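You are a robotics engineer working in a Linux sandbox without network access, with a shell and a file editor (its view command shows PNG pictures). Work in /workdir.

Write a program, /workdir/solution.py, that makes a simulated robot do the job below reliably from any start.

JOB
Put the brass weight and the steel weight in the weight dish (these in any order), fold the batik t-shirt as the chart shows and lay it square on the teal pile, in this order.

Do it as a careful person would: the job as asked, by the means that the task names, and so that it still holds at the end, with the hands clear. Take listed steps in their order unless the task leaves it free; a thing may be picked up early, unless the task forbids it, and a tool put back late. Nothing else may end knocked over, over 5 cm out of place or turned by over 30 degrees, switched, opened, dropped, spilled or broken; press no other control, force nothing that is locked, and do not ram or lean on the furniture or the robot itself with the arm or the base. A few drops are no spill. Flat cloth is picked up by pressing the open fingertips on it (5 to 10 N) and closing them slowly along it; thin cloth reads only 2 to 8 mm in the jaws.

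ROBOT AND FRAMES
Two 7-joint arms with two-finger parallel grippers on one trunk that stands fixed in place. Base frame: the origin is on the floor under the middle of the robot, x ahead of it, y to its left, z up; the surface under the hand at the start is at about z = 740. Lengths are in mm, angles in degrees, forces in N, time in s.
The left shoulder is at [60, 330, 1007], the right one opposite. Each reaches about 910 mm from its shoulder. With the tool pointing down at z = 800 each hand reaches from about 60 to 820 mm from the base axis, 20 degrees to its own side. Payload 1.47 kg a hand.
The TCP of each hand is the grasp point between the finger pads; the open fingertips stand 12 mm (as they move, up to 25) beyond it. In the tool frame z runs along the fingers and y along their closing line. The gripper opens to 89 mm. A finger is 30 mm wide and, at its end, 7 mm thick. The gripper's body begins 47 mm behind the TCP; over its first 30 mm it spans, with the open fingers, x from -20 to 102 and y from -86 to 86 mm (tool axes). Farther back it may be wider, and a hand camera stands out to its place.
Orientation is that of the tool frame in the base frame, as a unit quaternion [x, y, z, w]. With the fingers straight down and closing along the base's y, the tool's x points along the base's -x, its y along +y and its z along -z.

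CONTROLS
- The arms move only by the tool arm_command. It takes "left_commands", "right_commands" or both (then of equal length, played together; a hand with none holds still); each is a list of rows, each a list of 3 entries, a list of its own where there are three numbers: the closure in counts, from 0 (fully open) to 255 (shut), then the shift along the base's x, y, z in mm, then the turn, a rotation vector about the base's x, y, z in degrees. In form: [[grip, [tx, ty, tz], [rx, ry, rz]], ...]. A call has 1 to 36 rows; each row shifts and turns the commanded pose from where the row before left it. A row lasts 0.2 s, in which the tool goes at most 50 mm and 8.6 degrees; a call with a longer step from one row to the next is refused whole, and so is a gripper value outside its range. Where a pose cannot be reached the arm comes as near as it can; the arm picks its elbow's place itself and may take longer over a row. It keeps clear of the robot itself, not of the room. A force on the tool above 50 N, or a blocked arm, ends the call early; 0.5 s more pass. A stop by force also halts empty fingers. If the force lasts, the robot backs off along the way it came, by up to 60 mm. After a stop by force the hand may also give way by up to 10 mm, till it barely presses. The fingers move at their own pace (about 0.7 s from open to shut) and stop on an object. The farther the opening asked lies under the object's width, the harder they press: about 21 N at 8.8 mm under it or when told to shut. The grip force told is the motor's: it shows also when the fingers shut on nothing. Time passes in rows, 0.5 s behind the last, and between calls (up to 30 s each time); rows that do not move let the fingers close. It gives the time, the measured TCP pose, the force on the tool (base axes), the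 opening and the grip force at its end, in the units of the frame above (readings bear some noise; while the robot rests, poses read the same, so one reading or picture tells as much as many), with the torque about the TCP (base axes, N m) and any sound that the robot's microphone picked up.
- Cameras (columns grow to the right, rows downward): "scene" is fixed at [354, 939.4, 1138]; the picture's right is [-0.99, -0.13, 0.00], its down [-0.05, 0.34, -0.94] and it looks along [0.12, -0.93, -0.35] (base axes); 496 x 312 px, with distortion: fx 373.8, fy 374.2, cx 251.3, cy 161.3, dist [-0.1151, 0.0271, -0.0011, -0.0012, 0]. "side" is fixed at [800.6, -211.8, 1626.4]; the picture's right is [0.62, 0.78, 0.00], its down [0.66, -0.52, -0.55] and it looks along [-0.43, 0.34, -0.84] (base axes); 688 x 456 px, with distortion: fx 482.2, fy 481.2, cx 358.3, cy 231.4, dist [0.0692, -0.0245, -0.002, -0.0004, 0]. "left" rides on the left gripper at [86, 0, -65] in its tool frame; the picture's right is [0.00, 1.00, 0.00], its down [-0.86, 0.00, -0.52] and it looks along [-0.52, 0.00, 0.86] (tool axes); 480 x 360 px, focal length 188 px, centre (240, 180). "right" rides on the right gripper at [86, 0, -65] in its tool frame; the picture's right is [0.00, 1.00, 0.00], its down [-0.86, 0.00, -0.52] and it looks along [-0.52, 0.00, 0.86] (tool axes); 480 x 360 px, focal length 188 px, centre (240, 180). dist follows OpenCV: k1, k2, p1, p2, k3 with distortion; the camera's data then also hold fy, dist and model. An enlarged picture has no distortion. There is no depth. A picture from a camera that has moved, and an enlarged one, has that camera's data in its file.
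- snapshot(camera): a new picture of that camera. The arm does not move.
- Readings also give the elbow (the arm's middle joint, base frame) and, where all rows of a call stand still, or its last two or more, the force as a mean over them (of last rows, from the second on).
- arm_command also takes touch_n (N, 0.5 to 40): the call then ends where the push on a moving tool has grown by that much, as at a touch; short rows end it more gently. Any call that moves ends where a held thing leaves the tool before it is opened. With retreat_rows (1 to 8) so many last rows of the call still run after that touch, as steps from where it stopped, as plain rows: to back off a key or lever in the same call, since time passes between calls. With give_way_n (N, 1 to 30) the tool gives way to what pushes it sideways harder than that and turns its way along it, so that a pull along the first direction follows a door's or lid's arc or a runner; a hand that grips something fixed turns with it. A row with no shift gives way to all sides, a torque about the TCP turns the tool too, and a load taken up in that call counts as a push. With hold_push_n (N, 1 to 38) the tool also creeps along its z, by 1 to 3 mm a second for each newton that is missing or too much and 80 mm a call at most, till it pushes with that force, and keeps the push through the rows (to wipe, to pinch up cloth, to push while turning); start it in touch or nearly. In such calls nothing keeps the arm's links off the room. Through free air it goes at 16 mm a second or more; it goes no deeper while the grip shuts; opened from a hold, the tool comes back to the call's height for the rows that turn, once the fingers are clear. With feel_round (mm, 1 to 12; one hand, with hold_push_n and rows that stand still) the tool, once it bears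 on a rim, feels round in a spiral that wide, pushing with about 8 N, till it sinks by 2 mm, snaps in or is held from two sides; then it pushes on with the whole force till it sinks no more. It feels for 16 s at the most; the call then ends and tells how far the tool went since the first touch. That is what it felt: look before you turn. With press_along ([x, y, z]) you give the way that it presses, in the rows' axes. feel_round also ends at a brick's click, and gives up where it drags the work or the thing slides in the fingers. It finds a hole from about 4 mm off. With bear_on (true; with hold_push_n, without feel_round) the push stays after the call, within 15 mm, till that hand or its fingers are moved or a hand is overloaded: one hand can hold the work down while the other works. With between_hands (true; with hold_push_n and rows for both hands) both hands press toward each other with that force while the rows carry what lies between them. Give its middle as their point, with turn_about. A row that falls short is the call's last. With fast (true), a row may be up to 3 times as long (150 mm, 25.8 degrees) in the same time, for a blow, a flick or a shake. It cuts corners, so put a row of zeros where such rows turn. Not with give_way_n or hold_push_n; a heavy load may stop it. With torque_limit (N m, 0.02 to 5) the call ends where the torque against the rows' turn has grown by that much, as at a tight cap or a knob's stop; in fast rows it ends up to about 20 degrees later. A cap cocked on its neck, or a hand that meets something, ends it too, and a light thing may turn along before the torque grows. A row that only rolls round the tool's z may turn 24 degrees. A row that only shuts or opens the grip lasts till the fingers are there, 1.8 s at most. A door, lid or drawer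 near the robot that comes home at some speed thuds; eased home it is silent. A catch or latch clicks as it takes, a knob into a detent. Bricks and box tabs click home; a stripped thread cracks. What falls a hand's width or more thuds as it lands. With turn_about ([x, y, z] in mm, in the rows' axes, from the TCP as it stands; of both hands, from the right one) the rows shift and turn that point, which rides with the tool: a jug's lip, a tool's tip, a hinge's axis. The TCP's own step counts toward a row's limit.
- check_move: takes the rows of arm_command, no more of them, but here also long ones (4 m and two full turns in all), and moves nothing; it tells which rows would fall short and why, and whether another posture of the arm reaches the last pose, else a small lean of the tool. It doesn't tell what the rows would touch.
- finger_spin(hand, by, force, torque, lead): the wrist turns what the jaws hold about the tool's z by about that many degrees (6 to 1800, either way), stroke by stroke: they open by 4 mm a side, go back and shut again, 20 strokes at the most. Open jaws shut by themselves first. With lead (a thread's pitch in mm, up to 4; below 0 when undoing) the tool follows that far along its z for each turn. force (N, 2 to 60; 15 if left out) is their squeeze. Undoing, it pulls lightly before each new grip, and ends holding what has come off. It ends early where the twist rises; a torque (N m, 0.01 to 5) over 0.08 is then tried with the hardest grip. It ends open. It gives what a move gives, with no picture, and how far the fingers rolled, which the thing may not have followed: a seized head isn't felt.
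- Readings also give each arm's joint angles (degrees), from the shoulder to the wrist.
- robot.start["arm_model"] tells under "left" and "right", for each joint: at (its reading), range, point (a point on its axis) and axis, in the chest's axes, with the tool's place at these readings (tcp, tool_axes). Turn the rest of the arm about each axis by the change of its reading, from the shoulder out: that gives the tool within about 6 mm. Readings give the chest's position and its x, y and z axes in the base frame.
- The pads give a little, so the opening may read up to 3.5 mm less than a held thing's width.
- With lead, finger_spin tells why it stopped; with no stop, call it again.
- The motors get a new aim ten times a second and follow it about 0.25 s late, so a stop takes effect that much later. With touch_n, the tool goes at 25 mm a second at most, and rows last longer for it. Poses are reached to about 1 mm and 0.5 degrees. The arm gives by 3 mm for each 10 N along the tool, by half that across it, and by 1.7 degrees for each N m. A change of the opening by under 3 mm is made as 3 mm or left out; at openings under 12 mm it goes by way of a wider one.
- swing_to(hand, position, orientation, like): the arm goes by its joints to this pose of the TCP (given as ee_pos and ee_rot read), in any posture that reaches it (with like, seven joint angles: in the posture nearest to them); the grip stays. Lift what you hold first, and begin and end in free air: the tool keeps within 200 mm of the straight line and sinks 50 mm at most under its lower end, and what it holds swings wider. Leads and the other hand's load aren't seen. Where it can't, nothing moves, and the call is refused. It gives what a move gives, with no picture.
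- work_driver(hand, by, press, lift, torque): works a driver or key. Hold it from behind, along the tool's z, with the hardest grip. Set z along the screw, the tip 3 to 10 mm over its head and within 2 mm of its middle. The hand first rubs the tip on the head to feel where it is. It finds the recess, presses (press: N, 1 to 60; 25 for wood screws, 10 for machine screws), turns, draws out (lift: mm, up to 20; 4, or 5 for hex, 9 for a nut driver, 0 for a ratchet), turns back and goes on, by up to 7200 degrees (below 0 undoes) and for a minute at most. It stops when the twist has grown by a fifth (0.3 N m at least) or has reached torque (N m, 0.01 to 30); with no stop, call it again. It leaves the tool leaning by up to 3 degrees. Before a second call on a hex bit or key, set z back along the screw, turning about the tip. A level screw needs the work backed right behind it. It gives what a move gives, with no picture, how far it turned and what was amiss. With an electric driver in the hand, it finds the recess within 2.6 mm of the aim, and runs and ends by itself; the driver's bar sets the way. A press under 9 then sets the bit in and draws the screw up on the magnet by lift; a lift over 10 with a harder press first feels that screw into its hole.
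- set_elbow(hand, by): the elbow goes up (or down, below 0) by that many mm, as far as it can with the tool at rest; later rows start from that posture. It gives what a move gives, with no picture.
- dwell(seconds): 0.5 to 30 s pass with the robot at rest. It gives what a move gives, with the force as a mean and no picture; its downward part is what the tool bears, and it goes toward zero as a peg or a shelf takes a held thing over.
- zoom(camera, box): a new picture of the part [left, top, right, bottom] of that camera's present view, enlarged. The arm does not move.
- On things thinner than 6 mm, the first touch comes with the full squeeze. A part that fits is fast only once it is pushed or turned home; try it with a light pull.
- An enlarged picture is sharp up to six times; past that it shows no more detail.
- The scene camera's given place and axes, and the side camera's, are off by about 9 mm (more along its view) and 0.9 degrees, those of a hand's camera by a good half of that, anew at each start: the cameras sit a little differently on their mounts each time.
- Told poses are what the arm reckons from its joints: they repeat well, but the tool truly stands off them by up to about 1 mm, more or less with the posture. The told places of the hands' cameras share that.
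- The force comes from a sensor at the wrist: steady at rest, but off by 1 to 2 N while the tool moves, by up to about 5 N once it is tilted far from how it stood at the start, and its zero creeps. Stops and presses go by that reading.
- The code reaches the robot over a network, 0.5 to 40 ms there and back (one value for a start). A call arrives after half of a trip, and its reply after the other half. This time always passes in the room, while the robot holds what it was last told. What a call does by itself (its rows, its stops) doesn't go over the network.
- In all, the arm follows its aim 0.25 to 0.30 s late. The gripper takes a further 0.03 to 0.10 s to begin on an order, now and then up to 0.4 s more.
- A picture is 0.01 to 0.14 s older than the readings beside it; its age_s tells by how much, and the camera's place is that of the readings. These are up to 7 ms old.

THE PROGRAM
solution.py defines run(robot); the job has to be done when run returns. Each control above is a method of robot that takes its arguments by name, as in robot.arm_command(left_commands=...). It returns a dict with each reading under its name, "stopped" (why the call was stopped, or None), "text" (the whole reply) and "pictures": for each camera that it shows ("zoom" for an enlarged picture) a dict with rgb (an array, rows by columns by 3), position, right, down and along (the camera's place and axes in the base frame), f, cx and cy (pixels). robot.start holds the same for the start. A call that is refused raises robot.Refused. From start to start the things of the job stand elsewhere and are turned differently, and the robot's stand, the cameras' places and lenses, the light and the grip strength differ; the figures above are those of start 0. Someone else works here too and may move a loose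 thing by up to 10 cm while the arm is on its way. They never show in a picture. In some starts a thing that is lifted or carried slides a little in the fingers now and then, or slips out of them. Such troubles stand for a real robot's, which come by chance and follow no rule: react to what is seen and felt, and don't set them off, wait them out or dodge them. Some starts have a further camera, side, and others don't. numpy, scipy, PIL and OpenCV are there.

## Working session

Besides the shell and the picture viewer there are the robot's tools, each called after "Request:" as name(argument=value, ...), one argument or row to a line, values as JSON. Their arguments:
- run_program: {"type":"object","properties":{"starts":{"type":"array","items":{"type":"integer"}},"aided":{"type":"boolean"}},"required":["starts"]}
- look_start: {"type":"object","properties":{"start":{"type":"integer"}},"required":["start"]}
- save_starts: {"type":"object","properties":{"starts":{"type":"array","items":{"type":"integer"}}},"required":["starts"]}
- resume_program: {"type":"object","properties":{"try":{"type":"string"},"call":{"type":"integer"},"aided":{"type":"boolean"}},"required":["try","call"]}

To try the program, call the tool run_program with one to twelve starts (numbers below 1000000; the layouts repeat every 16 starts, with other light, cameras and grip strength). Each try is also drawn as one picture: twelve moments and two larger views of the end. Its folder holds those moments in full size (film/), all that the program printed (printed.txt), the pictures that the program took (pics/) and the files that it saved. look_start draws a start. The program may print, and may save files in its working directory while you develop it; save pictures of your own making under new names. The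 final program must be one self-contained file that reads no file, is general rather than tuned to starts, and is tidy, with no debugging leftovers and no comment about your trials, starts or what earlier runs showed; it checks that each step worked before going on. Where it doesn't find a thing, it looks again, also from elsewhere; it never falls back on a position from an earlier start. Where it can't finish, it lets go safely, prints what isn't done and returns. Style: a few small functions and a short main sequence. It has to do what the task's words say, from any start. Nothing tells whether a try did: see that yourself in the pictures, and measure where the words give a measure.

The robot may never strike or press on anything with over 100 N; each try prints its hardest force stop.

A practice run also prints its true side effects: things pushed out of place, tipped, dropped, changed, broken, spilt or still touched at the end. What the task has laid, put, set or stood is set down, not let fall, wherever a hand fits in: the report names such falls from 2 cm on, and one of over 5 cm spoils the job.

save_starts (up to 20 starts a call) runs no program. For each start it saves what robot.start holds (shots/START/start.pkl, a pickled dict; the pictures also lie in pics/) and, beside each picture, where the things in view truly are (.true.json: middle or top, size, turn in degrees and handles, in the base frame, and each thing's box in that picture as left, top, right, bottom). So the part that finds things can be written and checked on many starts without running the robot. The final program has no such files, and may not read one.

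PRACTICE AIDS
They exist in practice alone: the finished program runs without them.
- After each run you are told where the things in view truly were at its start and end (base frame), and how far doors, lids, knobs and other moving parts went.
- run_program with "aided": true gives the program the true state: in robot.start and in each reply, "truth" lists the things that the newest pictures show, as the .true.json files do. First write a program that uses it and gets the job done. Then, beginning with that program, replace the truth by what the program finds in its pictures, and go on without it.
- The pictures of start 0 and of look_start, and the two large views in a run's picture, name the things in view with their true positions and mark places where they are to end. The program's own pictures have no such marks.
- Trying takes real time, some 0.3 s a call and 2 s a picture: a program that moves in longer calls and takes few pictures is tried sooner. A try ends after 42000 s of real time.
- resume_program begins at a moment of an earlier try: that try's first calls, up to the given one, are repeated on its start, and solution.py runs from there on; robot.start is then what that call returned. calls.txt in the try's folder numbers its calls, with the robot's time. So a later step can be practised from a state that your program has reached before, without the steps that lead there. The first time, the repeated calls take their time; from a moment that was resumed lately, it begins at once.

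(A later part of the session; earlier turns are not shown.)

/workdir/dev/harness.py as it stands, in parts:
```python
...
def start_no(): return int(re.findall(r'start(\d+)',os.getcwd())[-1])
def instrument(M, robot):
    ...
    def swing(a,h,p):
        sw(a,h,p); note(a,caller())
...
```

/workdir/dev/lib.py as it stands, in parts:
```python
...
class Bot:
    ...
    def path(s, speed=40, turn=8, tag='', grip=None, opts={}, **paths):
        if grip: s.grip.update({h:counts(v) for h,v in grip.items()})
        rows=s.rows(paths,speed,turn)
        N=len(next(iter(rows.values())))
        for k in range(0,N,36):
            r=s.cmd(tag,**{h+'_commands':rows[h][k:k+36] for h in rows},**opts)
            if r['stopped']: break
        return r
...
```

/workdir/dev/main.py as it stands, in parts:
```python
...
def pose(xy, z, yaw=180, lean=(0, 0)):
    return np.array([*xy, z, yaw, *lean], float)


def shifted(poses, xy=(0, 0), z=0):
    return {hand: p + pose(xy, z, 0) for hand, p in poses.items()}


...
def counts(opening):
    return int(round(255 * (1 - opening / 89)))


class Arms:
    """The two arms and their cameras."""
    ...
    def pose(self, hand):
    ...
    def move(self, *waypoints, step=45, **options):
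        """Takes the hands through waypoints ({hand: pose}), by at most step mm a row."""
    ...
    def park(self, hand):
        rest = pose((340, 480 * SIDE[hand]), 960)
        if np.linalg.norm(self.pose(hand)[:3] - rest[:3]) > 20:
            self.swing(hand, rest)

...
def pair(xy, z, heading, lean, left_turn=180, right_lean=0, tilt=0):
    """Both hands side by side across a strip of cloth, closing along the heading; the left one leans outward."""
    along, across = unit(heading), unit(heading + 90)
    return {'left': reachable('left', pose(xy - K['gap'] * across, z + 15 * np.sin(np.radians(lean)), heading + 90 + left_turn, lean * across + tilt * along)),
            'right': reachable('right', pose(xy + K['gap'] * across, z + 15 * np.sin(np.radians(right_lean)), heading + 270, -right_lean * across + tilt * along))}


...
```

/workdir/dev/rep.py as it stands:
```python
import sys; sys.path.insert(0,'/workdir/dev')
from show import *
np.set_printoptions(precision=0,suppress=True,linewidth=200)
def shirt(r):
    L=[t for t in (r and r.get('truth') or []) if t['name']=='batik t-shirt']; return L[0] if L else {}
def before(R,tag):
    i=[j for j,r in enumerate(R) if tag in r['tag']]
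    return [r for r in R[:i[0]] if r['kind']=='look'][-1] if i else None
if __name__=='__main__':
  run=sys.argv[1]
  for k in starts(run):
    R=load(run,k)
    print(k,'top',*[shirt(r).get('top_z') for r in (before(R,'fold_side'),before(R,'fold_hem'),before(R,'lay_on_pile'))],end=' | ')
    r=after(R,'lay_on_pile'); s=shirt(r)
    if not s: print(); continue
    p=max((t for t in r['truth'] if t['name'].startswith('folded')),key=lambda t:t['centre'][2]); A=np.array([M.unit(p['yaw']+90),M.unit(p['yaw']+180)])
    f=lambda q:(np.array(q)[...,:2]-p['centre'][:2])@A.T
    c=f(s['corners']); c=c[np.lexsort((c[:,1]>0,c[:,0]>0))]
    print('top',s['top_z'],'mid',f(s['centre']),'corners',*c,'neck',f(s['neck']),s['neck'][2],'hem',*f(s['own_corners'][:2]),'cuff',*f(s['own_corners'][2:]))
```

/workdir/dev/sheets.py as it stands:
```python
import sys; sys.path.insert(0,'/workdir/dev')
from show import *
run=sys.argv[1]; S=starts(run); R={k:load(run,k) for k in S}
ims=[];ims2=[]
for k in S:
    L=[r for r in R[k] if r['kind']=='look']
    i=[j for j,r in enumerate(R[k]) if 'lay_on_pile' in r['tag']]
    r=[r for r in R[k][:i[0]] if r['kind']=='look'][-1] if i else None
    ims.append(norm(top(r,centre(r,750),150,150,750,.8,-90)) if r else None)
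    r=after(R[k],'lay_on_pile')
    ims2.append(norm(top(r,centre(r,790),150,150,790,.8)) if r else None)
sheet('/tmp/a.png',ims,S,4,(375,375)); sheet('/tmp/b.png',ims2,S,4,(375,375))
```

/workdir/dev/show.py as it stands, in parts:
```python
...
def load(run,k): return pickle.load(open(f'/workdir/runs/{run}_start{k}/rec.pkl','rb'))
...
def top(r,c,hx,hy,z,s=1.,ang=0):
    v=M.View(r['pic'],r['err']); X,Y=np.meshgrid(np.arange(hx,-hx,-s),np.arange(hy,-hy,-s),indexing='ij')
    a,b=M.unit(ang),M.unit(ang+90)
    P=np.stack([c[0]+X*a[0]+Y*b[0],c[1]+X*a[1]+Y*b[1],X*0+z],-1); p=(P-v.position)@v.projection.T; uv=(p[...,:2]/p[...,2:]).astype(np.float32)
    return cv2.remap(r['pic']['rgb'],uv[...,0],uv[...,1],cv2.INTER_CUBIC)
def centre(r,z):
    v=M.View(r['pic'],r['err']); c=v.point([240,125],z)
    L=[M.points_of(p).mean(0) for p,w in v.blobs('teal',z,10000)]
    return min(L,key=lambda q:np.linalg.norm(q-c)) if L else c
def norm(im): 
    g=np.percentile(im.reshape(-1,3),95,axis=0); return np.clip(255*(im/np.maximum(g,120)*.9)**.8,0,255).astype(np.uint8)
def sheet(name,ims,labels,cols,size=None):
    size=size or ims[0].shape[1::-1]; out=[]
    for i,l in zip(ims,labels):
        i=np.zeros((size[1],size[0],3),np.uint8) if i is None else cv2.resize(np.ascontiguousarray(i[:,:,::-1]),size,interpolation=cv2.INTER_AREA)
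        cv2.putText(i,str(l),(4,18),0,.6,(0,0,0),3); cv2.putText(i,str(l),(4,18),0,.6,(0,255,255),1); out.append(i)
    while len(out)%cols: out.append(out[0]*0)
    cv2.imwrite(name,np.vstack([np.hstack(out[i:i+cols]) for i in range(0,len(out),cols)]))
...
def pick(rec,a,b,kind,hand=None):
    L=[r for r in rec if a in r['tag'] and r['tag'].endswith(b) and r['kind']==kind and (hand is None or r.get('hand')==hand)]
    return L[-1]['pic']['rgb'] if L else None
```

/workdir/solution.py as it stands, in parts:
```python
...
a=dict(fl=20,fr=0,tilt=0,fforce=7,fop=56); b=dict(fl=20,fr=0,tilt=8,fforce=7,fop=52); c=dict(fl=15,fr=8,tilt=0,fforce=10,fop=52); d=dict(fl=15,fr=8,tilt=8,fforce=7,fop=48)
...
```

Request:
run_program(
  starts=[192,65,66,67,68,56,59,76,77,62,79,70],
  aided=true,
)

```text
start 192: the program ran to its end; ended at 269 s after 168 calls; force stops 0; side effects: none; picture: runs/016_start192/film.png
truly, at the start (base frame, mm): brass weight middle [390.0, 250.0, 758.0], turned -77.0 degrees; weight dish top [290.0, 350.0, 745.0], turned -90.0 degrees; steel weight middle [391.0, -211.0, 758.0], turned -109.0 degrees; batik t-shirt middle [456.0, 20.0, 742.0], its own corners (two of the hem, then the upper outer ends) [[224.0, 186.0, 742.0], [225.0, -146.0, 744.0], [571.0, -232.0, 743.0], [571.0, 272.0, 743.0]], the middle of its top edge [659.0, 20.0, 742.0], 100% lying open; weight dish middle [290.0, 350.0, 751.0], turned -90.0 degrees; folding chart middle [793.0, 91.0, 873.0], turned -94.0 degrees; folded batik t-shirt middle [345.0, -390.0, 771.0], turned -100.0 degrees; folded batik t-shirt middle [355.0, -393.0, 750.0], turned -103.0 degrees
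truly, at the end (base frame, mm): brass weight middle [290.0, 379.0, 763.0], turned -78.0 degrees; weight dish top [290.0, 350.0, 745.0], turned -90.0 degrees; steel weight middle [291.0, 323.0, 763.0], turned -109.0 degrees; batik t-shirt middle [340.0, -389.0, 794.0], its own corners (two of the hem, then the upper outer ends) [[469.0, -328.0, 787.0], [425.0, -462.0, 786.0], [374.0, -348.0, 789.0], [400.0, -426.0, 800.0]], the middle of its top edge [439.0, -424.0, 784.0], 29% lying open; weight dish middle [290.0, 350.0, 751.0], turned -90.0 degrees; folded batik t-shirt middle [344.0, -390.0, 771.0], turned -102.0 degrees; folded batik t-shirt middle [353.0, -396.0, 750.0], turned -102.0 degrees

start 65: the program ran to its end; ended at 296 s after 167 calls; force stops 0; side effects: none; picture: runs/016_start65/film.png
truly, at the start (base frame, mm): brass weight middle [386.0, -13.0, 760.0], turned -96.0 degrees; weight dish top [390.0, 200.0, 745.0], turned -90.0 degrees; steel weight middle [491.0, -357.0, 758.0], turned -71.0 degrees; batik t-shirt middle [556.0, -130.0, 742.0], its own corners (two of the hem, then the upper outer ends) [[324.0, 37.0, 742.0], [325.0, -296.0, 742.0], [671.0, -382.0, 743.0], [671.0, 123.0, 743.0]], the middle of its top edge [759.0, -130.0, 742.0], 100% lying open; weight dish middle [390.0, 200.0, 751.0], turned -90.0 degrees
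truly, at the end (base frame, mm): brass weight middle [390.0, 230.0, 763.0], turned -96.0 degrees; weight dish top [390.0, 200.0, 745.0], turned -90.0 degrees; steel weight middle [391.0, 172.0, 763.0], turned -73.0 degrees; batik t-shirt middle [514.0, -594.0, 794.0], its own corners (two of the hem, then the upper outer ends) [[595.0, -506.0, 788.0], [626.0, -612.0, 786.0], [541.0, -537.0, 798.0], [560.0, -628.0, 796.0]], the middle of its top edge [613.0, -557.0, 784.0], 27% lying open; folded batik t-shirt middle [519.0, -589.0, 771.0], turned -73.0 degrees; folded batik t-shirt middle [528.0, -577.0, 750.0], turned -69.0 degrees; weight dish middle [390.0, 200.0, 751.0], turned -90.0 degrees

start 66: the program ran to its end; ended at 283 s after 167 calls; force stops 0; side effects: none; picture: runs/016_start66/film.png
truly, at the start (base frame, mm): brass weight middle [275.0, -15.0, 760.0], turned -94.0 degrees; weight dish top [290.0, 200.0, 745.0], turned -90.0 degrees; steel weight middle [392.0, -367.0, 758.0], turned -105.0 degrees; batik t-shirt middle [456.0, -130.0, 742.0], its own corners (two of the hem, then the upper outer ends) [[224.0, 37.0, 742.0], [225.0, -296.0, 742.0], [571.0, -382.0, 743.0], [571.0, 123.0, 743.0]], the middle of its top edge [659.0, -130.0, 742.0], 100% lying open; weight dish middle [290.0, 200.0, 751.0], turned -90.0 degrees; folded batik t-shirt middle [446.0, -546.0, 771.0], turned -108.0 degrees; folding chart middle [807.0, -55.0, 873.0], turned -84.0 degrees; folded batik t-shirt middle [455.0, -544.0, 750.0], turned -111.0 degrees
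truly, at the end (base frame, mm): brass weight middle [290.0, 229.0, 763.0], turned -95.0 degrees; weight dish top [290.0, 200.0, 745.0], turned -90.0 degrees; steel weight middle [289.0, 173.0, 763.0], turned -105.0 degrees; batik t-shirt middle [456.0, -558.0, 790.0], its own corners (two of the hem, then the upper outer ends) [[551.0, -496.0, 758.0], [478.0, -694.0, 751.0], [522.0, -563.0, 787.0], [526.0, -595.0, 788.0]], the middle of its top edge [549.0, -603.0, 767.0], 32% lying open; folded batik t-shirt middle [439.0, -550.0, 771.0], turned -115.0 degrees; folded batik t-shirt middle [448.0, -549.0, 750.0], turned -113.0 degrees; weight dish middle [290.0, 200.0, 751.0], turned -90.0 degrees

start 67: the program ran to its end; ended at 280 s after 173 calls; force stops 0; side effects: none; picture: runs/016_start67/film.png
truly, at the start (base frame, mm): brass weight middle [279.0, 132.0, 760.0], turned -89.0 degrees; weight dish top [290.0, 350.0, 745.0], turned -90.0 degrees; steel weight middle [313.0, -195.0, 758.0], turned -89.0 degrees; batik t-shirt middle [456.0, 20.0, 742.0], its own corners (two of the hem, then the upper outer ends) [[224.0, 187.0, 742.0], [225.0, -146.0, 742.0], [571.0, -232.0, 743.0], [571.0, 273.0, 743.0]], the middle of its top edge [659.0, 20.0, 742.0], 100% lying open; folding chart middle [784.0, 94.0, 873.0], turned -92.0 degrees; weight dish middle [290.0, 350.0, 751.0], turned -90.0 degrees; folded batik t-shirt middle [471.0, -434.0, 771.0], turned -115.0 degrees; folded batik t-shirt middle [480.0, -429.0, 750.0], turned -118.0 degrees
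truly, at the end (base frame, mm): brass weight middle [290.0, 378.0, 763.0], turned -89.0 degrees; weight dish top [290.0, 350.0, 745.0], turned -90.0 degrees; steel weight middle [291.0, 322.0, 763.0], turned -89.0 degrees; batik t-shirt middle [465.0, -434.0, 792.0], its own corners (two of the hem, then the upper outer ends) [[606.0, -396.0, 780.0], [541.0, -530.0, 791.0], [515.0, -406.0, 787.0], [483.0, -496.0, 795.0]], the middle of its top edge [559.0, -484.0, 787.0], 30% lying open; weight dish middle [290.0, 350.0, 751.0], turned -90.0 degrees; folded batik t-shirt middle [467.0, -436.0, 771.0], turned -116.0 degrees; folded batik t-shirt middle [474.0, -433.0, 750.0], turned -115.0 degrees

start 68: the program ran to its end; ended at 281 s after 167 calls; force stops 0; side effects: none; picture: runs/016_start68/film.png
truly, at the start (base frame, mm): brass weight middle [280.0, -10.0, 760.0], turned -90.0 degrees; weight dish top [290.0, 200.0, 745.0], turned -90.0 degrees; steel weight middle [385.0, -377.0, 758.0], turned -92.0 degrees; batik t-shirt middle [456.0, -130.0, 742.0], its own corners (two of the hem, then the upper outer ends) [[224.0, 37.0, 742.0], [225.0, -296.0, 744.0], [571.0, -382.0, 743.0], [571.0, 123.0, 743.0]], the middle of its top edge [659.0, -130.0, 742.0], 100% lying open; weight dish middle [290.0, 200.0, 751.0], turned -90.0 degrees; folded batik t-shirt middle [358.0, -590.0, 771.0], turned -113.0 degrees; folded batik t-shirt middle [367.0, -586.0, 750.0], turned -116.0 degrees; folding chart middle [843.0, -224.0, 873.0], turned -94.0 degrees
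truly, at the end (base frame, mm): brass weight middle [289.0, 228.0, 763.0], turned -89.0 degrees; weight dish top [290.0, 200.0, 745.0], turned -90.0 degrees; steel weight middle [291.0, 172.0, 763.0], turned -92.0 degrees; batik t-shirt middle [348.0, -587.0, 794.0], its own corners (two of the hem, then the upper outer ends) [[468.0, -536.0, 765.0], [411.0, -675.0, 789.0], [394.0, -569.0, 787.0], [401.0, -638.0, 793.0]], the middle of its top edge [438.0, -642.0, 784.0], 29% lying open; folded batik t-shirt middle [354.0, -591.0, 771.0], turned -116.0 degrees; folded batik t-shirt middle [361.0, -589.0, 750.0], turned -115.0 degrees; weight dish middle [290.0, 200.0, 751.0], turned -90.0 degrees

start 56: the program ran to its end; ended at 266 s after 167 calls; force stops 0; side effects: none; picture: runs/016_start56/film.png
truly, at the start (base frame, mm): brass weight middle [391.0, 174.0, 758.0], turned -78.0 degrees; weight dish top [340.0, 300.0, 745.0], turned -90.0 degrees; steel weight middle [328.0, -143.0, 760.0], turned -83.0 degrees; batik t-shirt middle [506.0, -30.0, 742.0], its own corners (two of the hem, then the upper outer ends) [[275.0, 137.0, 742.0], [275.0, -196.0, 743.0], [621.0, -282.0, 743.0], [621.0, 223.0, 743.0]], the middle of its top edge [709.0, -30.0, 742.0], 100% lying open; weight dish middle [340.0, 300.0, 751.0], turned -90.0 degrees; folded batik t-shirt middle [432.0, -450.0, 771.0], turned -80.0 degrees; folded batik t-shirt middle [443.0, -438.0, 750.0], turned -83.0 degrees
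truly, at the end (base frame, mm): brass weight middle [340.0, 328.0, 763.0], turned -78.0 degrees; weight dish top [340.0, 300.0, 745.0], turned -90.0 degrees; steel weight middle [341.0, 273.0, 763.0], turned -82.0 degrees; batik t-shirt middle [426.0, -450.0, 793.0], its own corners (two of the hem, then the upper outer ends) [[528.0, -374.0, 793.0], [543.0, -500.0, 790.0], [440.0, -394.0, 792.0], [482.0, -480.0, 795.0]], the middle of its top edge [535.0, -434.0, 790.0], 29% lying open; folded batik t-shirt middle [431.0, -447.0, 771.0], turned -80.0 degrees; weight dish middle [340.0, 300.0, 751.0], turned -90.0 degrees; folded batik t-shirt middle [442.0, -439.0, 750.0], turned -81.0 degrees

start 59: the program ran to its end; ended at 272 s after 167 calls; force stops 0; side effects: none; picture: runs/016_start59/film.png
truly, at the start (base frame, mm): brass weight middle [330.0, 40.0, 760.0], turned -90.0 degrees; weight dish top [340.0, 250.0, 745.0], turned -90.0 degrees; steel weight middle [405.0, -305.0, 758.0], turned -93.0 degrees; batik t-shirt middle [506.0, -80.0, 742.0], its own corners (two of the hem, then the upper outer ends) [[274.0, 87.0, 742.0], [275.0, -246.0, 742.0], [621.0, -332.0, 743.0], [621.0, 173.0, 743.0]], the middle of its top edge [709.0, -80.0, 742.0], 100% lying open; weight dish middle [340.0, 250.0, 751.0], turned -90.0 degrees; folded batik t-shirt middle [487.0, -479.0, 771.0], turned -103.0 degrees; folded batik t-shirt middle [496.0, -480.0, 750.0], turned -106.0 degrees
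truly, at the end (base frame, mm): brass weight middle [343.0, 279.0, 763.0], turned -90.0 degrees; weight dish top [340.0, 250.0, 745.0], turned -90.0 degrees; steel weight middle [340.0, 222.0, 763.0], turned -94.0 degrees; batik t-shirt middle [480.0, -478.0, 792.0], its own corners (two of the hem, then the upper outer ends) [[598.0, -462.0, 788.0], [559.0, -600.0, 784.0], [532.0, -437.0, 791.0], [505.0, -521.0, 791.0]], the middle of its top edge [590.0, -479.0, 789.0], 30% lying open; folded batik t-shirt middle [488.0, -479.0, 771.0], turned -102.0 degrees; folded batik t-shirt middle [498.0, -482.0, 750.0], turned -99.0 degrees; weight dish middle [340.0, 250.0, 751.0], turned -90.0 degrees

start 76: the program ran to its end; ended at 193 s after 116 calls; force stops 0; side effects: none; picture: runs/016_start76/film.png
truly, at the start (base frame, mm): brass weight middle [387.0, 69.0, 758.0], turned -106.0 degrees; weight dish top [390.0, 200.0, 745.0], turned -90.0 degrees; steel weight middle [384.0, -251.0, 760.0], turned -85.0 degrees; batik t-shirt middle [556.0, -130.0, 742.0], its own corners (two of the hem, then the upper outer ends) [[325.0, 37.0, 742.0], [325.0, -296.0, 743.0], [671.0, -382.0, 743.0], [671.0, 123.0, 743.0]], the middle of its top edge [759.0, -130.0, 742.0], 100% lying open; weight dish middle [390.0, 200.0, 751.0], turned -90.0 degrees
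truly, at the end (base frame, mm): brass weight middle [389.0, 229.0, 763.0], turned -104.0 degrees; weight dish top [390.0, 200.0, 745.0], turned -90.0 degrees; steel weight middle [388.0, 173.0, 763.0], turned -84.0 degrees; batik t-shirt middle [431.0, -146.0, 746.0], its own corners (two of the hem, then the upper outer ends) [[409.0, 83.0, 757.0], [459.0, 79.0, 752.0], [374.0, -259.0, 755.0], [488.0, -258.0, 751.0]], the middle of its top edge [431.0, -344.0, 742.0], 52% lying open; weight dish middle [390.0, 200.0, 751.0], turned -90.0 degrees
CRASH

start 77: the program ran to its end; ended at 289 s after 167 calls; force stops 0; side effects: none; picture: runs/016_start77/film.png
truly, at the start (base frame, mm): brass weight middle [446.0, 135.0, 758.0], turned -84.0 degrees; weight dish top [390.0, 250.0, 745.0], turned -90.0 degrees; steel weight middle [381.0, -200.0, 760.0], turned -81.0 degrees; batik t-shirt middle [556.0, -80.0, 742.0], its own corners (two of the hem, then the upper outer ends) [[325.0, 87.0, 742.0], [325.0, -246.0, 743.0], [671.0, -332.0, 743.0], [671.0, 173.0, 743.0]], the middle of its top edge [759.0, -80.0, 742.0], 100% lying open; weight dish middle [390.0, 250.0, 751.0], turned -90.0 degrees; folded batik t-shirt middle [561.0, -534.0, 771.0], turned -61.0 degrees; folded batik t-shirt middle [567.0, -530.0, 750.0], turned -64.0 degrees
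truly, at the end (base frame, mm): brass weight middle [390.0, 277.0, 763.0], turned -84.0 degrees; weight dish top [390.0, 250.0, 745.0], turned -90.0 degrees; steel weight middle [390.0, 222.0, 763.0], turned -82.0 degrees; batik t-shirt middle [555.0, -542.0, 794.0], its own corners (two of the hem, then the upper outer ends) [[633.0, -449.0, 792.0], [670.0, -550.0, 795.0], [564.0, -491.0, 797.0], [620.0, -548.0, 800.0]], the middle of its top edge [657.0, -504.0, 790.0], 28% lying open; folded batik t-shirt middle [559.0, -535.0, 771.0], turned -63.0 degrees; folded batik t-shirt middle [566.0, -533.0, 750.0], turned -62.0 degrees; weight dish middle [390.0, 250.0, 751.0], turned -90.0 degrees

start 62: the program ran to its end; ended at 277 s after 167 calls; force stops 0; side effects: none; picture: runs/016_start62/film.png
truly, at the start (base frame, mm): brass weight middle [381.0, 196.0, 758.0], turned -73.0 degrees; weight dish top [290.0, 300.0, 745.0], turned -90.0 degrees; steel weight middle [280.0, -150.0, 760.0], turned -90.0 degrees; batik t-shirt middle [456.0, -30.0, 742.0], its own corners (two of the hem, then the upper outer ends) [[225.0, 137.0, 742.0], [225.0, -196.0, 743.0], [571.0, -282.0, 743.0], [571.0, 223.0, 743.0]], the middle of its top edge [659.0, -30.0, 742.0], 100% lying open; weight dish middle [290.0, 300.0, 751.0], turned -90.0 degrees; folded batik t-shirt middle [441.0, -425.0, 771.0], turned -109.0 degrees; folded batik t-shirt middle [451.0, -423.0, 750.0], turned -112.0 degrees
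truly, at the end (base frame, mm): brass weight middle [290.0, 328.0, 763.0], turned -74.0 degrees; weight dish top [290.0, 300.0, 745.0], turned -90.0 degrees; steel weight middle [295.0, 272.0, 763.0], turned -89.0 degrees; batik t-shirt middle [435.0, -424.0, 790.0], its own corners (two of the hem, then the upper outer ends) [[548.0, -381.0, 760.0], [487.0, -540.0, 794.0], [468.0, -410.0, 786.0], [552.0, -408.0, 784.0]], the middle of its top edge [516.0, -497.0, 789.0], 31% lying open; folded batik t-shirt middle [430.0, -428.0, 771.0], turned -117.0 degrees; folded batik t-shirt middle [436.0, -426.0, 750.0], turned -117.0 degrees; weight dish middle [290.0, 300.0, 751.0], turned -90.0 degrees

start 79: the program ran to its end; ended at 276 s after 167 calls; force stops 0; side effects: none; picture: runs/016_start79/film.png
truly, at the start (base frame, mm): brass weight middle [483.0, 265.0, 758.0], turned -111.0 degrees; weight dish top [390.0, 350.0, 745.0], turned -90.0 degrees; steel weight middle [428.0, -196.0, 758.0], turned -64.0 degrees; batik t-shirt middle [556.0, 20.0, 742.0], its own corners (two of the hem, then the upper outer ends) [[325.0, 187.0, 742.0], [325.0, -146.0, 742.0], [671.0, -232.0, 743.0], [671.0, 273.0, 743.0]], the middle of its top edge [759.0, 20.0, 742.0], 100% lying open; weight dish middle [390.0, 350.0, 751.0], turned -90.0 degrees
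truly, at the end (base frame, mm): brass weight middle [390.0, 378.0, 763.0], turned -111.0 degrees; weight dish top [390.0, 350.0, 745.0], turned -90.0 degrees; steel weight middle [391.0, 323.0, 763.0], turned -64.0 degrees; batik t-shirt middle [551.0, -403.0, 794.0], its own corners (two of the hem, then the upper outer ends) [[603.0, -276.0, 783.0], [684.0, -445.0, 792.0], [593.0, -360.0, 787.0], [614.0, -406.0, 796.0]], the middle of its top edge [648.0, -370.0, 789.0], 30% lying open; weight dish middle [390.0, 350.0, 751.0], turned -90.0 degrees; folded batik t-shirt middle [547.0, -399.0, 771.0], turned -68.0 degrees; folded batik t-shirt middle [556.0, -396.0, 750.0], turned -68.0 degrees

start 70: the program ran to its end; ended at 281 s after 167 calls; force stops 0; side effects: none; picture: runs/016_start70/film.png
truly, at the start (base frame, mm): brass weight middle [469.0, 188.0, 758.0], turned -91.0 degrees; weight dish top [440.0, 300.0, 745.0], turned -90.0 degrees; steel weight middle [449.0, -236.0, 758.0], turned -62.0 degrees; batik t-shirt middle [606.0, -30.0, 742.0], its own corners (two of the hem, then the upper outer ends) [[375.0, 137.0, 742.0], [375.0, -196.0, 742.0], [721.0, -282.0, 743.0], [721.0, 223.0, 743.0]], the middle of its top edge [809.0, -30.0, 742.0], 100% lying open; weight dish middle [440.0, 300.0, 751.0], turned -90.0 degrees
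truly, at the end (base frame, mm): brass weight middle [441.0, 327.0, 763.0], turned -90.0 degrees; weight dish top [440.0, 300.0, 745.0], turned -90.0 degrees; steel weight middle [440.0, 273.0, 763.0], turned -63.0 degrees; batik t-shirt middle [523.0, -444.0, 793.0], its own corners (two of the hem, then the upper outer ends) [[617.0, -353.0, 787.0], [651.0, -501.0, 794.0], [533.0, -389.0, 795.0], [578.0, -482.0, 795.0]], the middle of its top edge [625.0, -410.0, 787.0], 29% lying open; folded batik t-shirt middle [535.0, -444.0, 771.0], turned -74.0 degrees; folded batik t-shirt middle [544.0, -439.0, 750.0], turned -73.0 degrees; weight dish middle [440.0, 300.0, 751.0], turned -90.0 degrees
```

```bash
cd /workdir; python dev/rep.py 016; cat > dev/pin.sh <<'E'
for d in $(ls -d runs/$1_start* | sort -V); do echo ${d##*start} $(for s in turn_face_down fold_side fold_hem lay_on_pile; do grep -E "$s/pinch\]" $d/log.txt | grep -E "o=[0-9]\.[0-9] \|" | grep -oE "o=[0-9.]+" | sed 's/o=//'; echo '|'; done) $(grep ^packet $d/log.txt | cut -c1-70) $(grep -cE "SHORT|refused" $d/log.txt); done
E
sh dev/pin.sh 016; tail -12 runs/016_start76/log.txt | cut -c1-220 | grep -v "^  "; grep -h "left the tool" runs/016*/log.txt | cut -c1-100; python dev/sheets.py 016
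```

```text
56 top 758.0 761.0 777.0 | top 814.0 mid [-5. -1.] corners [-105.  -89.] [-102.   83.] [  89. -108.] [100.  93.] neck [105.  -5.] 790.0 hem [108.  55.] [102. -70.] cuff [18. 51.] [ 45. -42.]
59 top 758.0 767.0 773.0 | top 814.0 mid [-7. -1.] corners [-105.  -81.] [-109.   80.] [  93. -111.] [107.  78.] neck [100.  22.] 790.0 hem [103.  40.] [  95. -103.] cuff [35. 51.] [ 26. -37.]
62 top 758.0 769.0 776.0 | top 818.0 mid [3. 6.] corners [-107.  -89.] [-86.  94.] [  86. -111.] [ 85. 135.] neck [109. -26.] 789.0 hem [82. 94.] [102. -73.] cuff [26. 34.] [100.  71.]
65 top 759.0 767.0 780.0 | top 820.0 mid [-6. -3.] corners [-104.  -82.] [-101.   80.] [ 96. -91.] [ 90. 101.] neck [99.  4.] 784.0 hem [96. 58.] [ 95. -52.] cuff [36. 44.] [ 28. -48.]
66 top 758.0 768.0 775.0 | top 818.0 mid [19. -1.] corners [-81. -92.] [-84.  82.] [ 103. -122.] [ 97. 120.] neck [122.  -4.] 767.0 hem [ 81. 103.] [  94. -117.] cuff [81. 21.] [98. -6.]
67 top 759.0 761.0 772.0 | top 813.0 mid [-4.  0.] corners [-102.  -91.] [-105.   82.] [ 98. -90.] [ 99. 113.] neck [103.  -2.] 788.0 hem [107.  96.] [107. -51.] cuff [29. 48.] [ 41. -46.]
68 top 758.0 763.0 774.0 | top 819.0 mid [-8.  1.] corners [-111.  -85.] [-101.   89.] [  77. -104.] [ 87. 109.] neck [97. -9.] 784.0 hem [78. 98.] [ 87. -51.] cuff [26. 37.] [ 62. -22.]
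70 top 758.0 772.0 777.0 | top 816.0 mid [-11.   2.] corners [-103.  -86.] [-109.   91.] [ 90. -96.] [99. 88.] neck [96.  8.] 787.0 hem [104.  64.] [ 96. -86.] cuff [14. 53.] [ 31. -48.]
76 top 759.0 761.0 None | 
77 top 757.0 769.0 775.0 | top 817.0 mid [-8. -4.] corners [-115.  -85.] [-100.   88.] [  80. -101.] [93. 96.] neck [101. -17.] 791.0 hem [105.  44.] [ 91. -64.] cuff [25. 38.] [ 47. -39.]
79 top 759.0 762.0 771.0 | top 821.0 mid [ 2. -5.] corners [-99. -92.] [-97.  81.] [  91. -118.] [ 91. 101.] neck [105. -10.] 790.0 hem [97. 94.] [110. -93.] cuff [57. 20.] [ 60. -31.]
192 top 758.0 761.0 776.0 | top 818.0 mid [-3. -1.] corners [-110.  -88.] [-99.  86.] [  86. -102.] [110.  86.] neck [101. -15.] 784.0 hem [110.  86.] [ 95. -54.] cuff [21. 47.] [ 64. -24.]
56 4.1 3.1 | 3.1 2.0 | 4.4 6.1 | 6.8 8.2 | packet -90.75 [395.4 -19.7] [218. 186.6] 224.71917238005818 -0.119246 0
59 4.2 2.7 | 5.7 1.9 | 5.7 8.0 | 7.6 6.5 | packet -90.0 [384. -15.] [213.3 191.1] 224.83333333333331 0.5 0
62 5.6 3.3 | 3.3 2.0 | 5.0 6.3 | 2.3 7.6 | packet -90.75 [396. -19.5] [220.8 186. ] 226.55519848962166 -0.822759 0
65 4.0 4.3 | 6.0 1.9 | 4.8 6.0 | 5.2 7.6 | packet -89.25 [425.9 -25.7] [216.9 180.8] 223.75461392696246 -0.009863 1
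66 5.5 4.0 | 2.9 2.0 | 4.8 5.3 | 3.5 5.3 | packet -87.75 [396.5 -18.2] [213.6 182.4] 220.82892250264268 0.6800762 0
67 4.1 5.2 | 5.5 2.0 | 4.3 6.4 | 6.1 7.2 | packet -91.0 [393.8 -27.8] [221.7 183.3] 225.96261236063552 -0.7779767 0
68 4.7 4.3 | 2.3 2.0 | 4.3 3.9 | 3.9 9.4 | packet -89.0 [399.3 -21.7] [213.4 185.5] 225.0087282017409 0.358285266 0
70 5.2 4.4 | 4.1 1.9 | 3.3 3.7 | 6.3 7.0 | packet -89.75 [481.7 -22.7] [223.1 194.8] 228.01929344769405 -1.436717 0
76 4.0 2.9 | 6.1 2.1 | 0.0 0.0 | | 1
77 4.0 3.3 | 6.3 2.3 | 6.9 7.3 | 5.3 9.2 | packet -90.25 [430.3 -24.3] [222.4 185. ] 229.24573523544075 -0.046092 0
79 4.0 3.2 | 4.3 2.0 | 4.3 3.2 | 7.2 7.9 | packet -90.75 [426.9 -20.7] [217.1 181.3] 222.54152375541247 0.7781145 0
192 4.9 4.2 | 3.0 1.9 | 5.3 5.3 | 6.1 8.0 | packet -91.0 [399.9 -25. ] [219.2 185.5] 225.52464004586025 -0.6843095 1
Traceback (most recent call last):
main016.Failed: the cloth is not in the fingers
[push_pile] t=261 real=7289 stopped in row 1 (right hand): the held thing left the tool; the command
```

View /tmp/b.png

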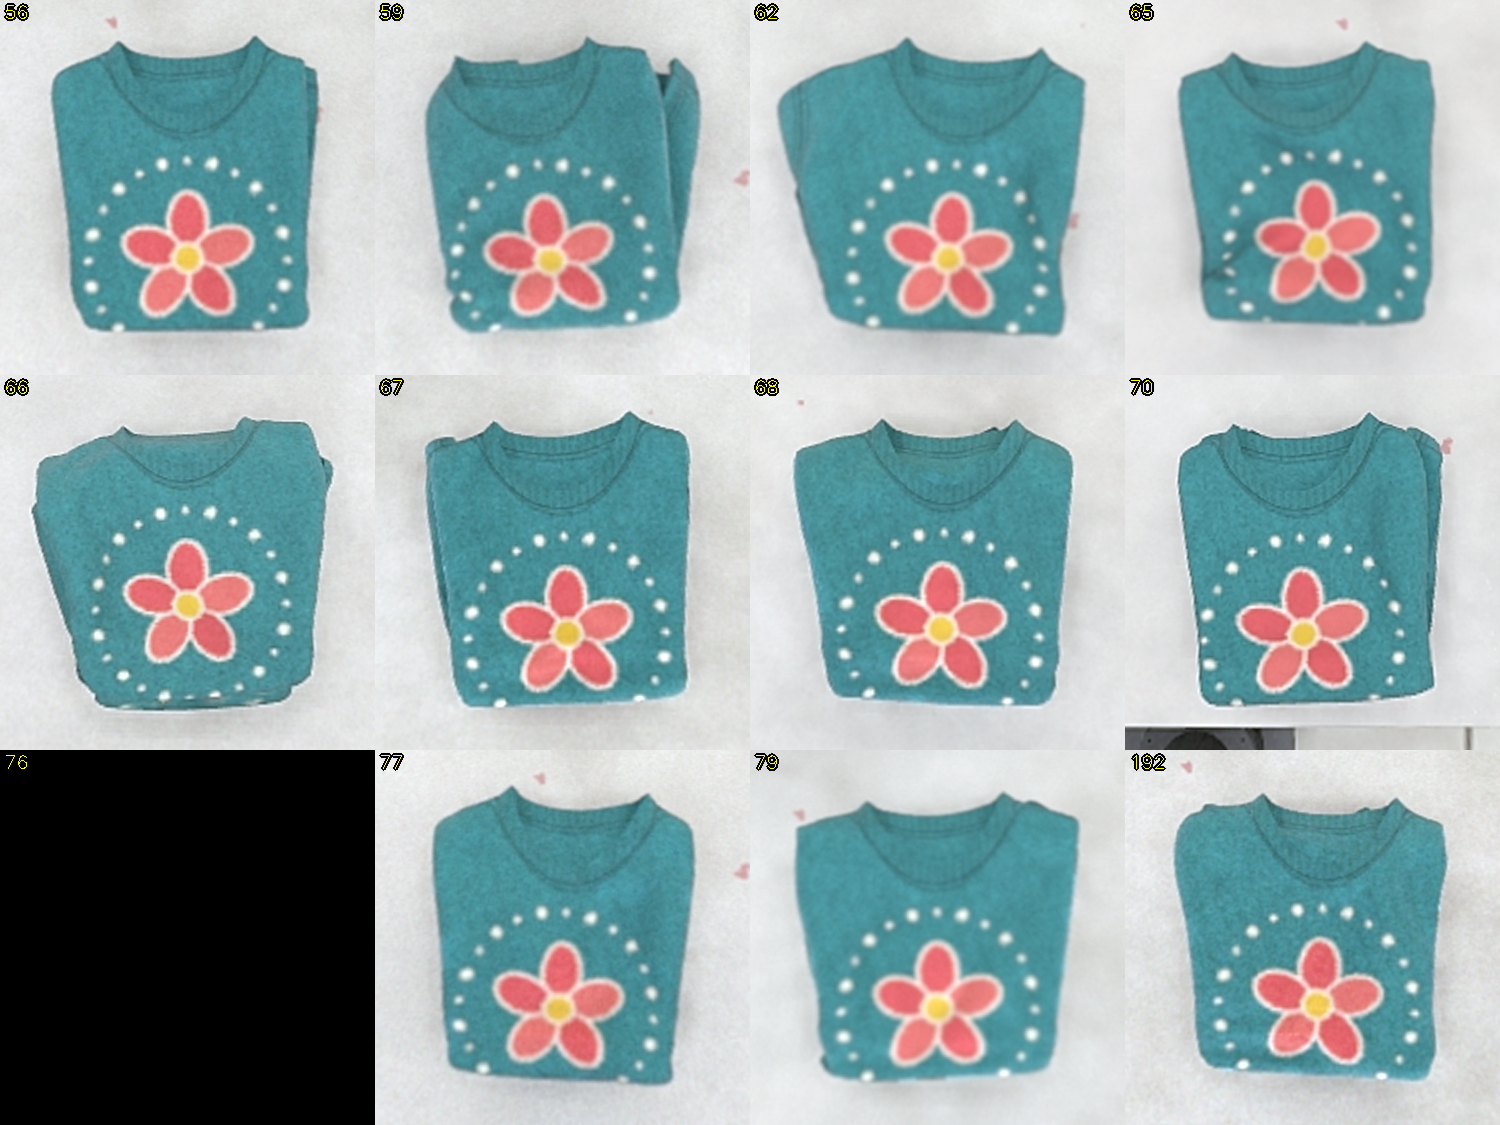

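```bash
cd /workdir
cat > dev/sheet_lay.py <<'E'
import sys; sys.path.insert(0,'/workdir/dev')
from rep import *
run=sys.argv[1]; S=[int(a) for a in sys.argv[2:]]
ims=[];lab=[]
for k in S:
    R=load(run,k); r=before(R,'lay_on_pile'); ims.append(norm(top(r,centre(r,750),130,185,750,.8,-90))); lab.append(k)
    for t in ('over','half','release'):
        i=pick(R,'lay_on_pile',t,'scene'); ims.append(None if i is None else norm(i)); lab.append(f'{k} {t}')
sheet('/tmp/a.png',ims,lab,4,(440,308))
E
python dev/sheet_lay.py 016 79 192 67 70; grep -E "^strip|^shift|fold_hem|SHORT" runs/016_start76/log.txt | cut -c1-330; grep -hE "SHORT|refused" runs/016_start{65,192}/log.txt | cut -c1-330
```

```text
strip -90.0 [431.   85.1] [184.4 184.4 183.3 184.4 182.2] -4.0 442.11111111111114
shift 223.8888888888889 collar to [ 427.  -112.1]
[fold_hem/pinch] t=186 real=3659  | l [340.4 479.9 960.5 180.   -0.1  -0.2] Fz-0.3 o=22.4 | r [500.2   8.4 869.7 180.1   0.1   0. ] Fz-0.5 o=88.7
[fold_hem/pinch] t=189 real=3672  | l [361.8 128.2 869.6  -0.1  -0.1  -0.1] Fz-0.1 o=22.4 | r [500.3   8.1 870.2 180.1   0.2   0.1] Fz-0.4 o=88.7
[fold_hem/pinch] t=190 real=3677  | l [361.7  71.5 823.6   0.   -0.1   0. ] Fz-0.5 o=42.4 | r [499.8  68.2 819.  179.9  -0.3  -0.2] Fz-0.6 o=41.6 SHORT left  row 2 (row 2: the arm would meet the other arm; short by 5.0 mm and 0.0 degrees)
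[fold_hem/pinch] t=192 real=3686  | l [362.2  71.6 808.8   0.   -0.1   0. ] Fz-0.2 o=0.0 | r [499.9  68.1 804.4 179.9  -0.3  -0.1] Fz-0.3 o=0.0
    place = fold_hem(arms, cloth(place, -90, TABLE + 6, 960))
  File "/workdir/dev/main016.py", line 518, in fold_hem
[fold_hem/release] t=222 real=5417  | l [ 355.  -121.8  756.     0.8   10.1    0.1] Fz-0.2 o=21.6 | r [ 493.8 -135.1  752.   180.6   -0.1   -0.2] Fz0.2 o=22.1 SHORT left  row 3 (row 3: joint 1 at its end (1 is at the shoulder); short by 15.0 mm and 0.0 degrees)
refused it found no way there; nothing moved
```

View /tmp/a.png

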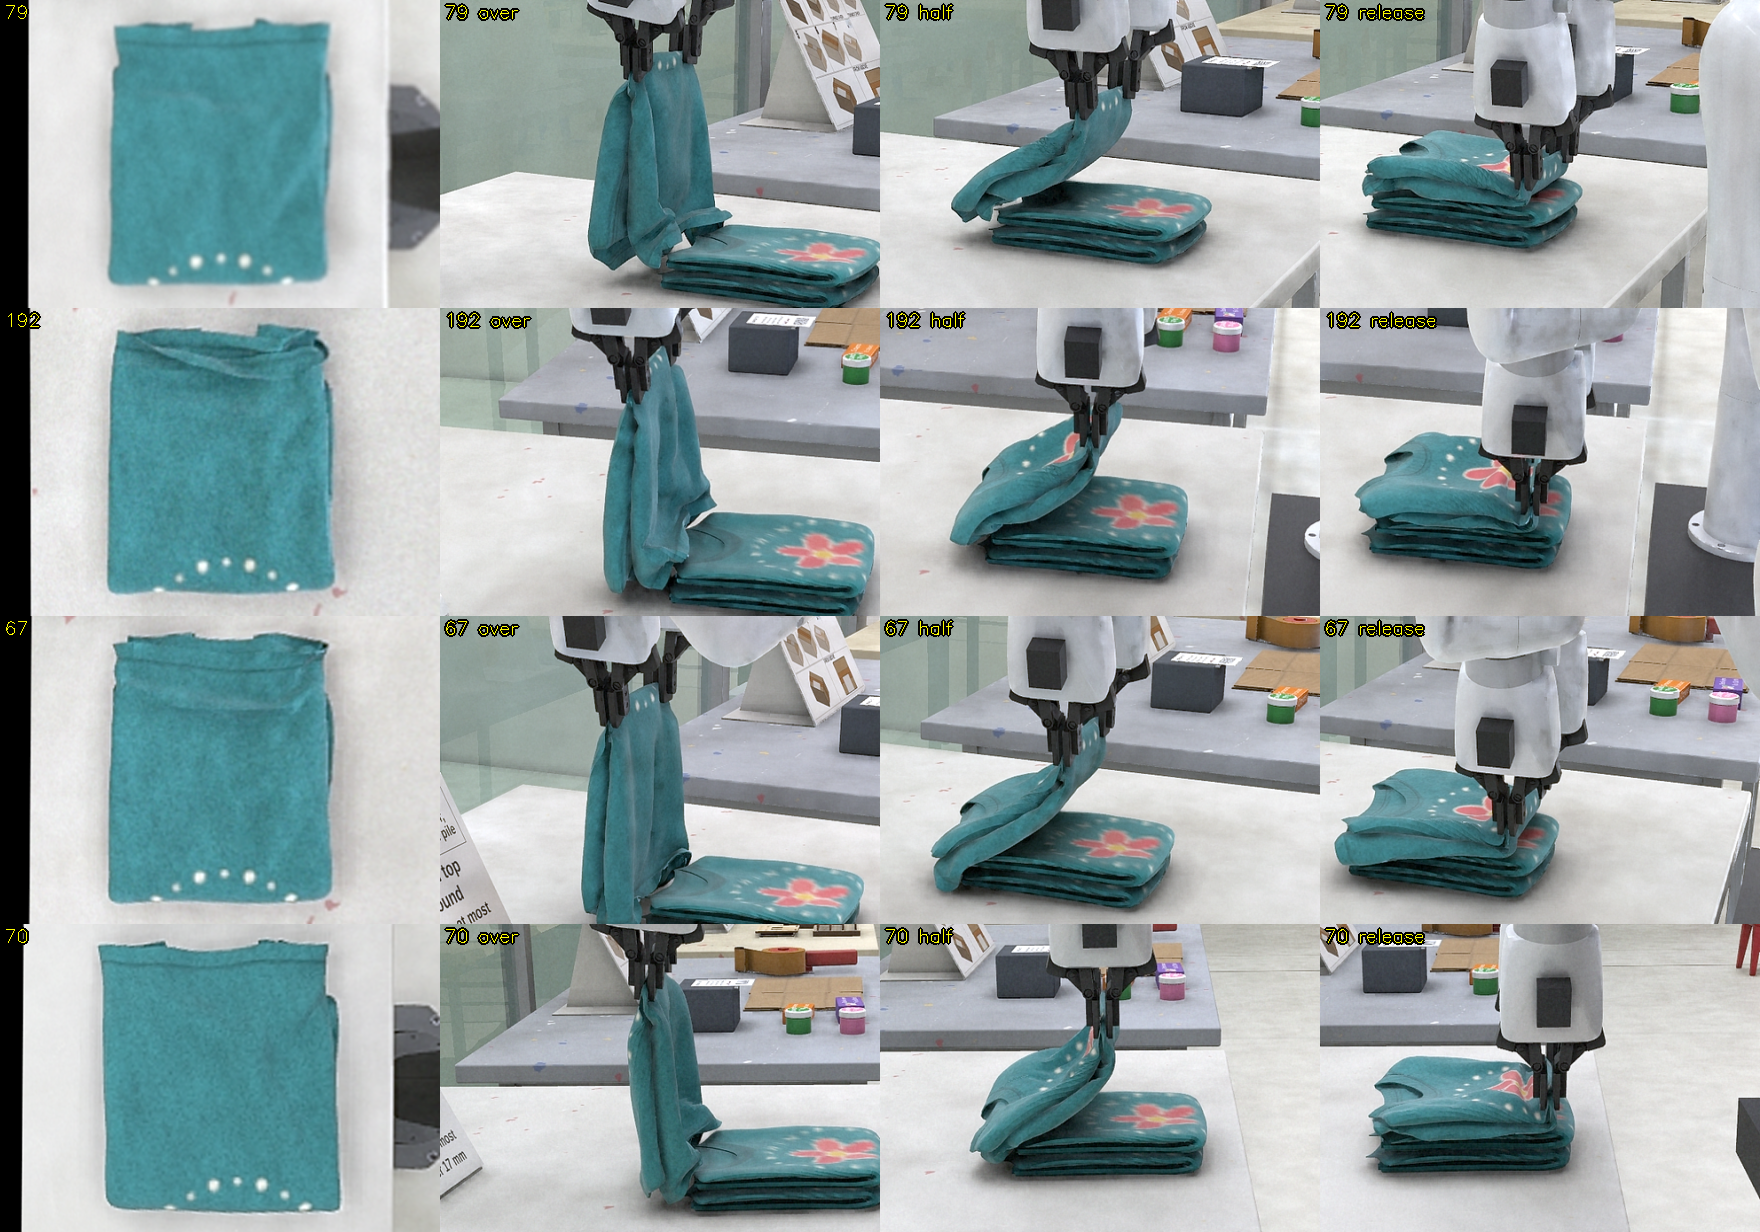

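```bash
cd /workdir
cat > solution.py <<'E'
import sys; sys.path.insert(0,'/workdir/dev')
import harness, main as M, numpy as np
def run(robot):
    k=harness.start_no(); R=harness.instrument(M,robot); a=M.Arms(R)
    x,y={0:(395,70),16:(430,70),32:(480,70),48:(395,-110),64:(430,-110),80:(480,-110)}[k]
    for h in M.HANDS: a.park(h)
    for turn in ((180,0) if y>0 else (180,)):
        a.park('left')
        g=M.pair(np.array([x,y]),800,-90,22,turn)
        for h in ('right','left'): a.swing(h,M.shifted(g,(0,60*M.SIDE[h]),90)[h])
        for gap in (66,70,74):
            for fr in (0,5):
                M.K['gap']=gap; a.closure.update(left=M.counts(56),right=M.counts(56))
                a.move(M.pair(np.array([x,y]),800,-90,22,turn,fr))
                a.move(*[M.pair(np.array([x,y]),800,-90,l,turn,fr) for l in range(20,-1,-2)])
                print('RES',x,y,turn,gap,fr,a.pose('left'),[str(v)[:90] for kk,v in a.state.items() if 'out of reach' in kk])
        a.move(M.shifted(M.pair(np.array([x,y]),900,-90,22,turn)))
E
```

```text
(no output)
```

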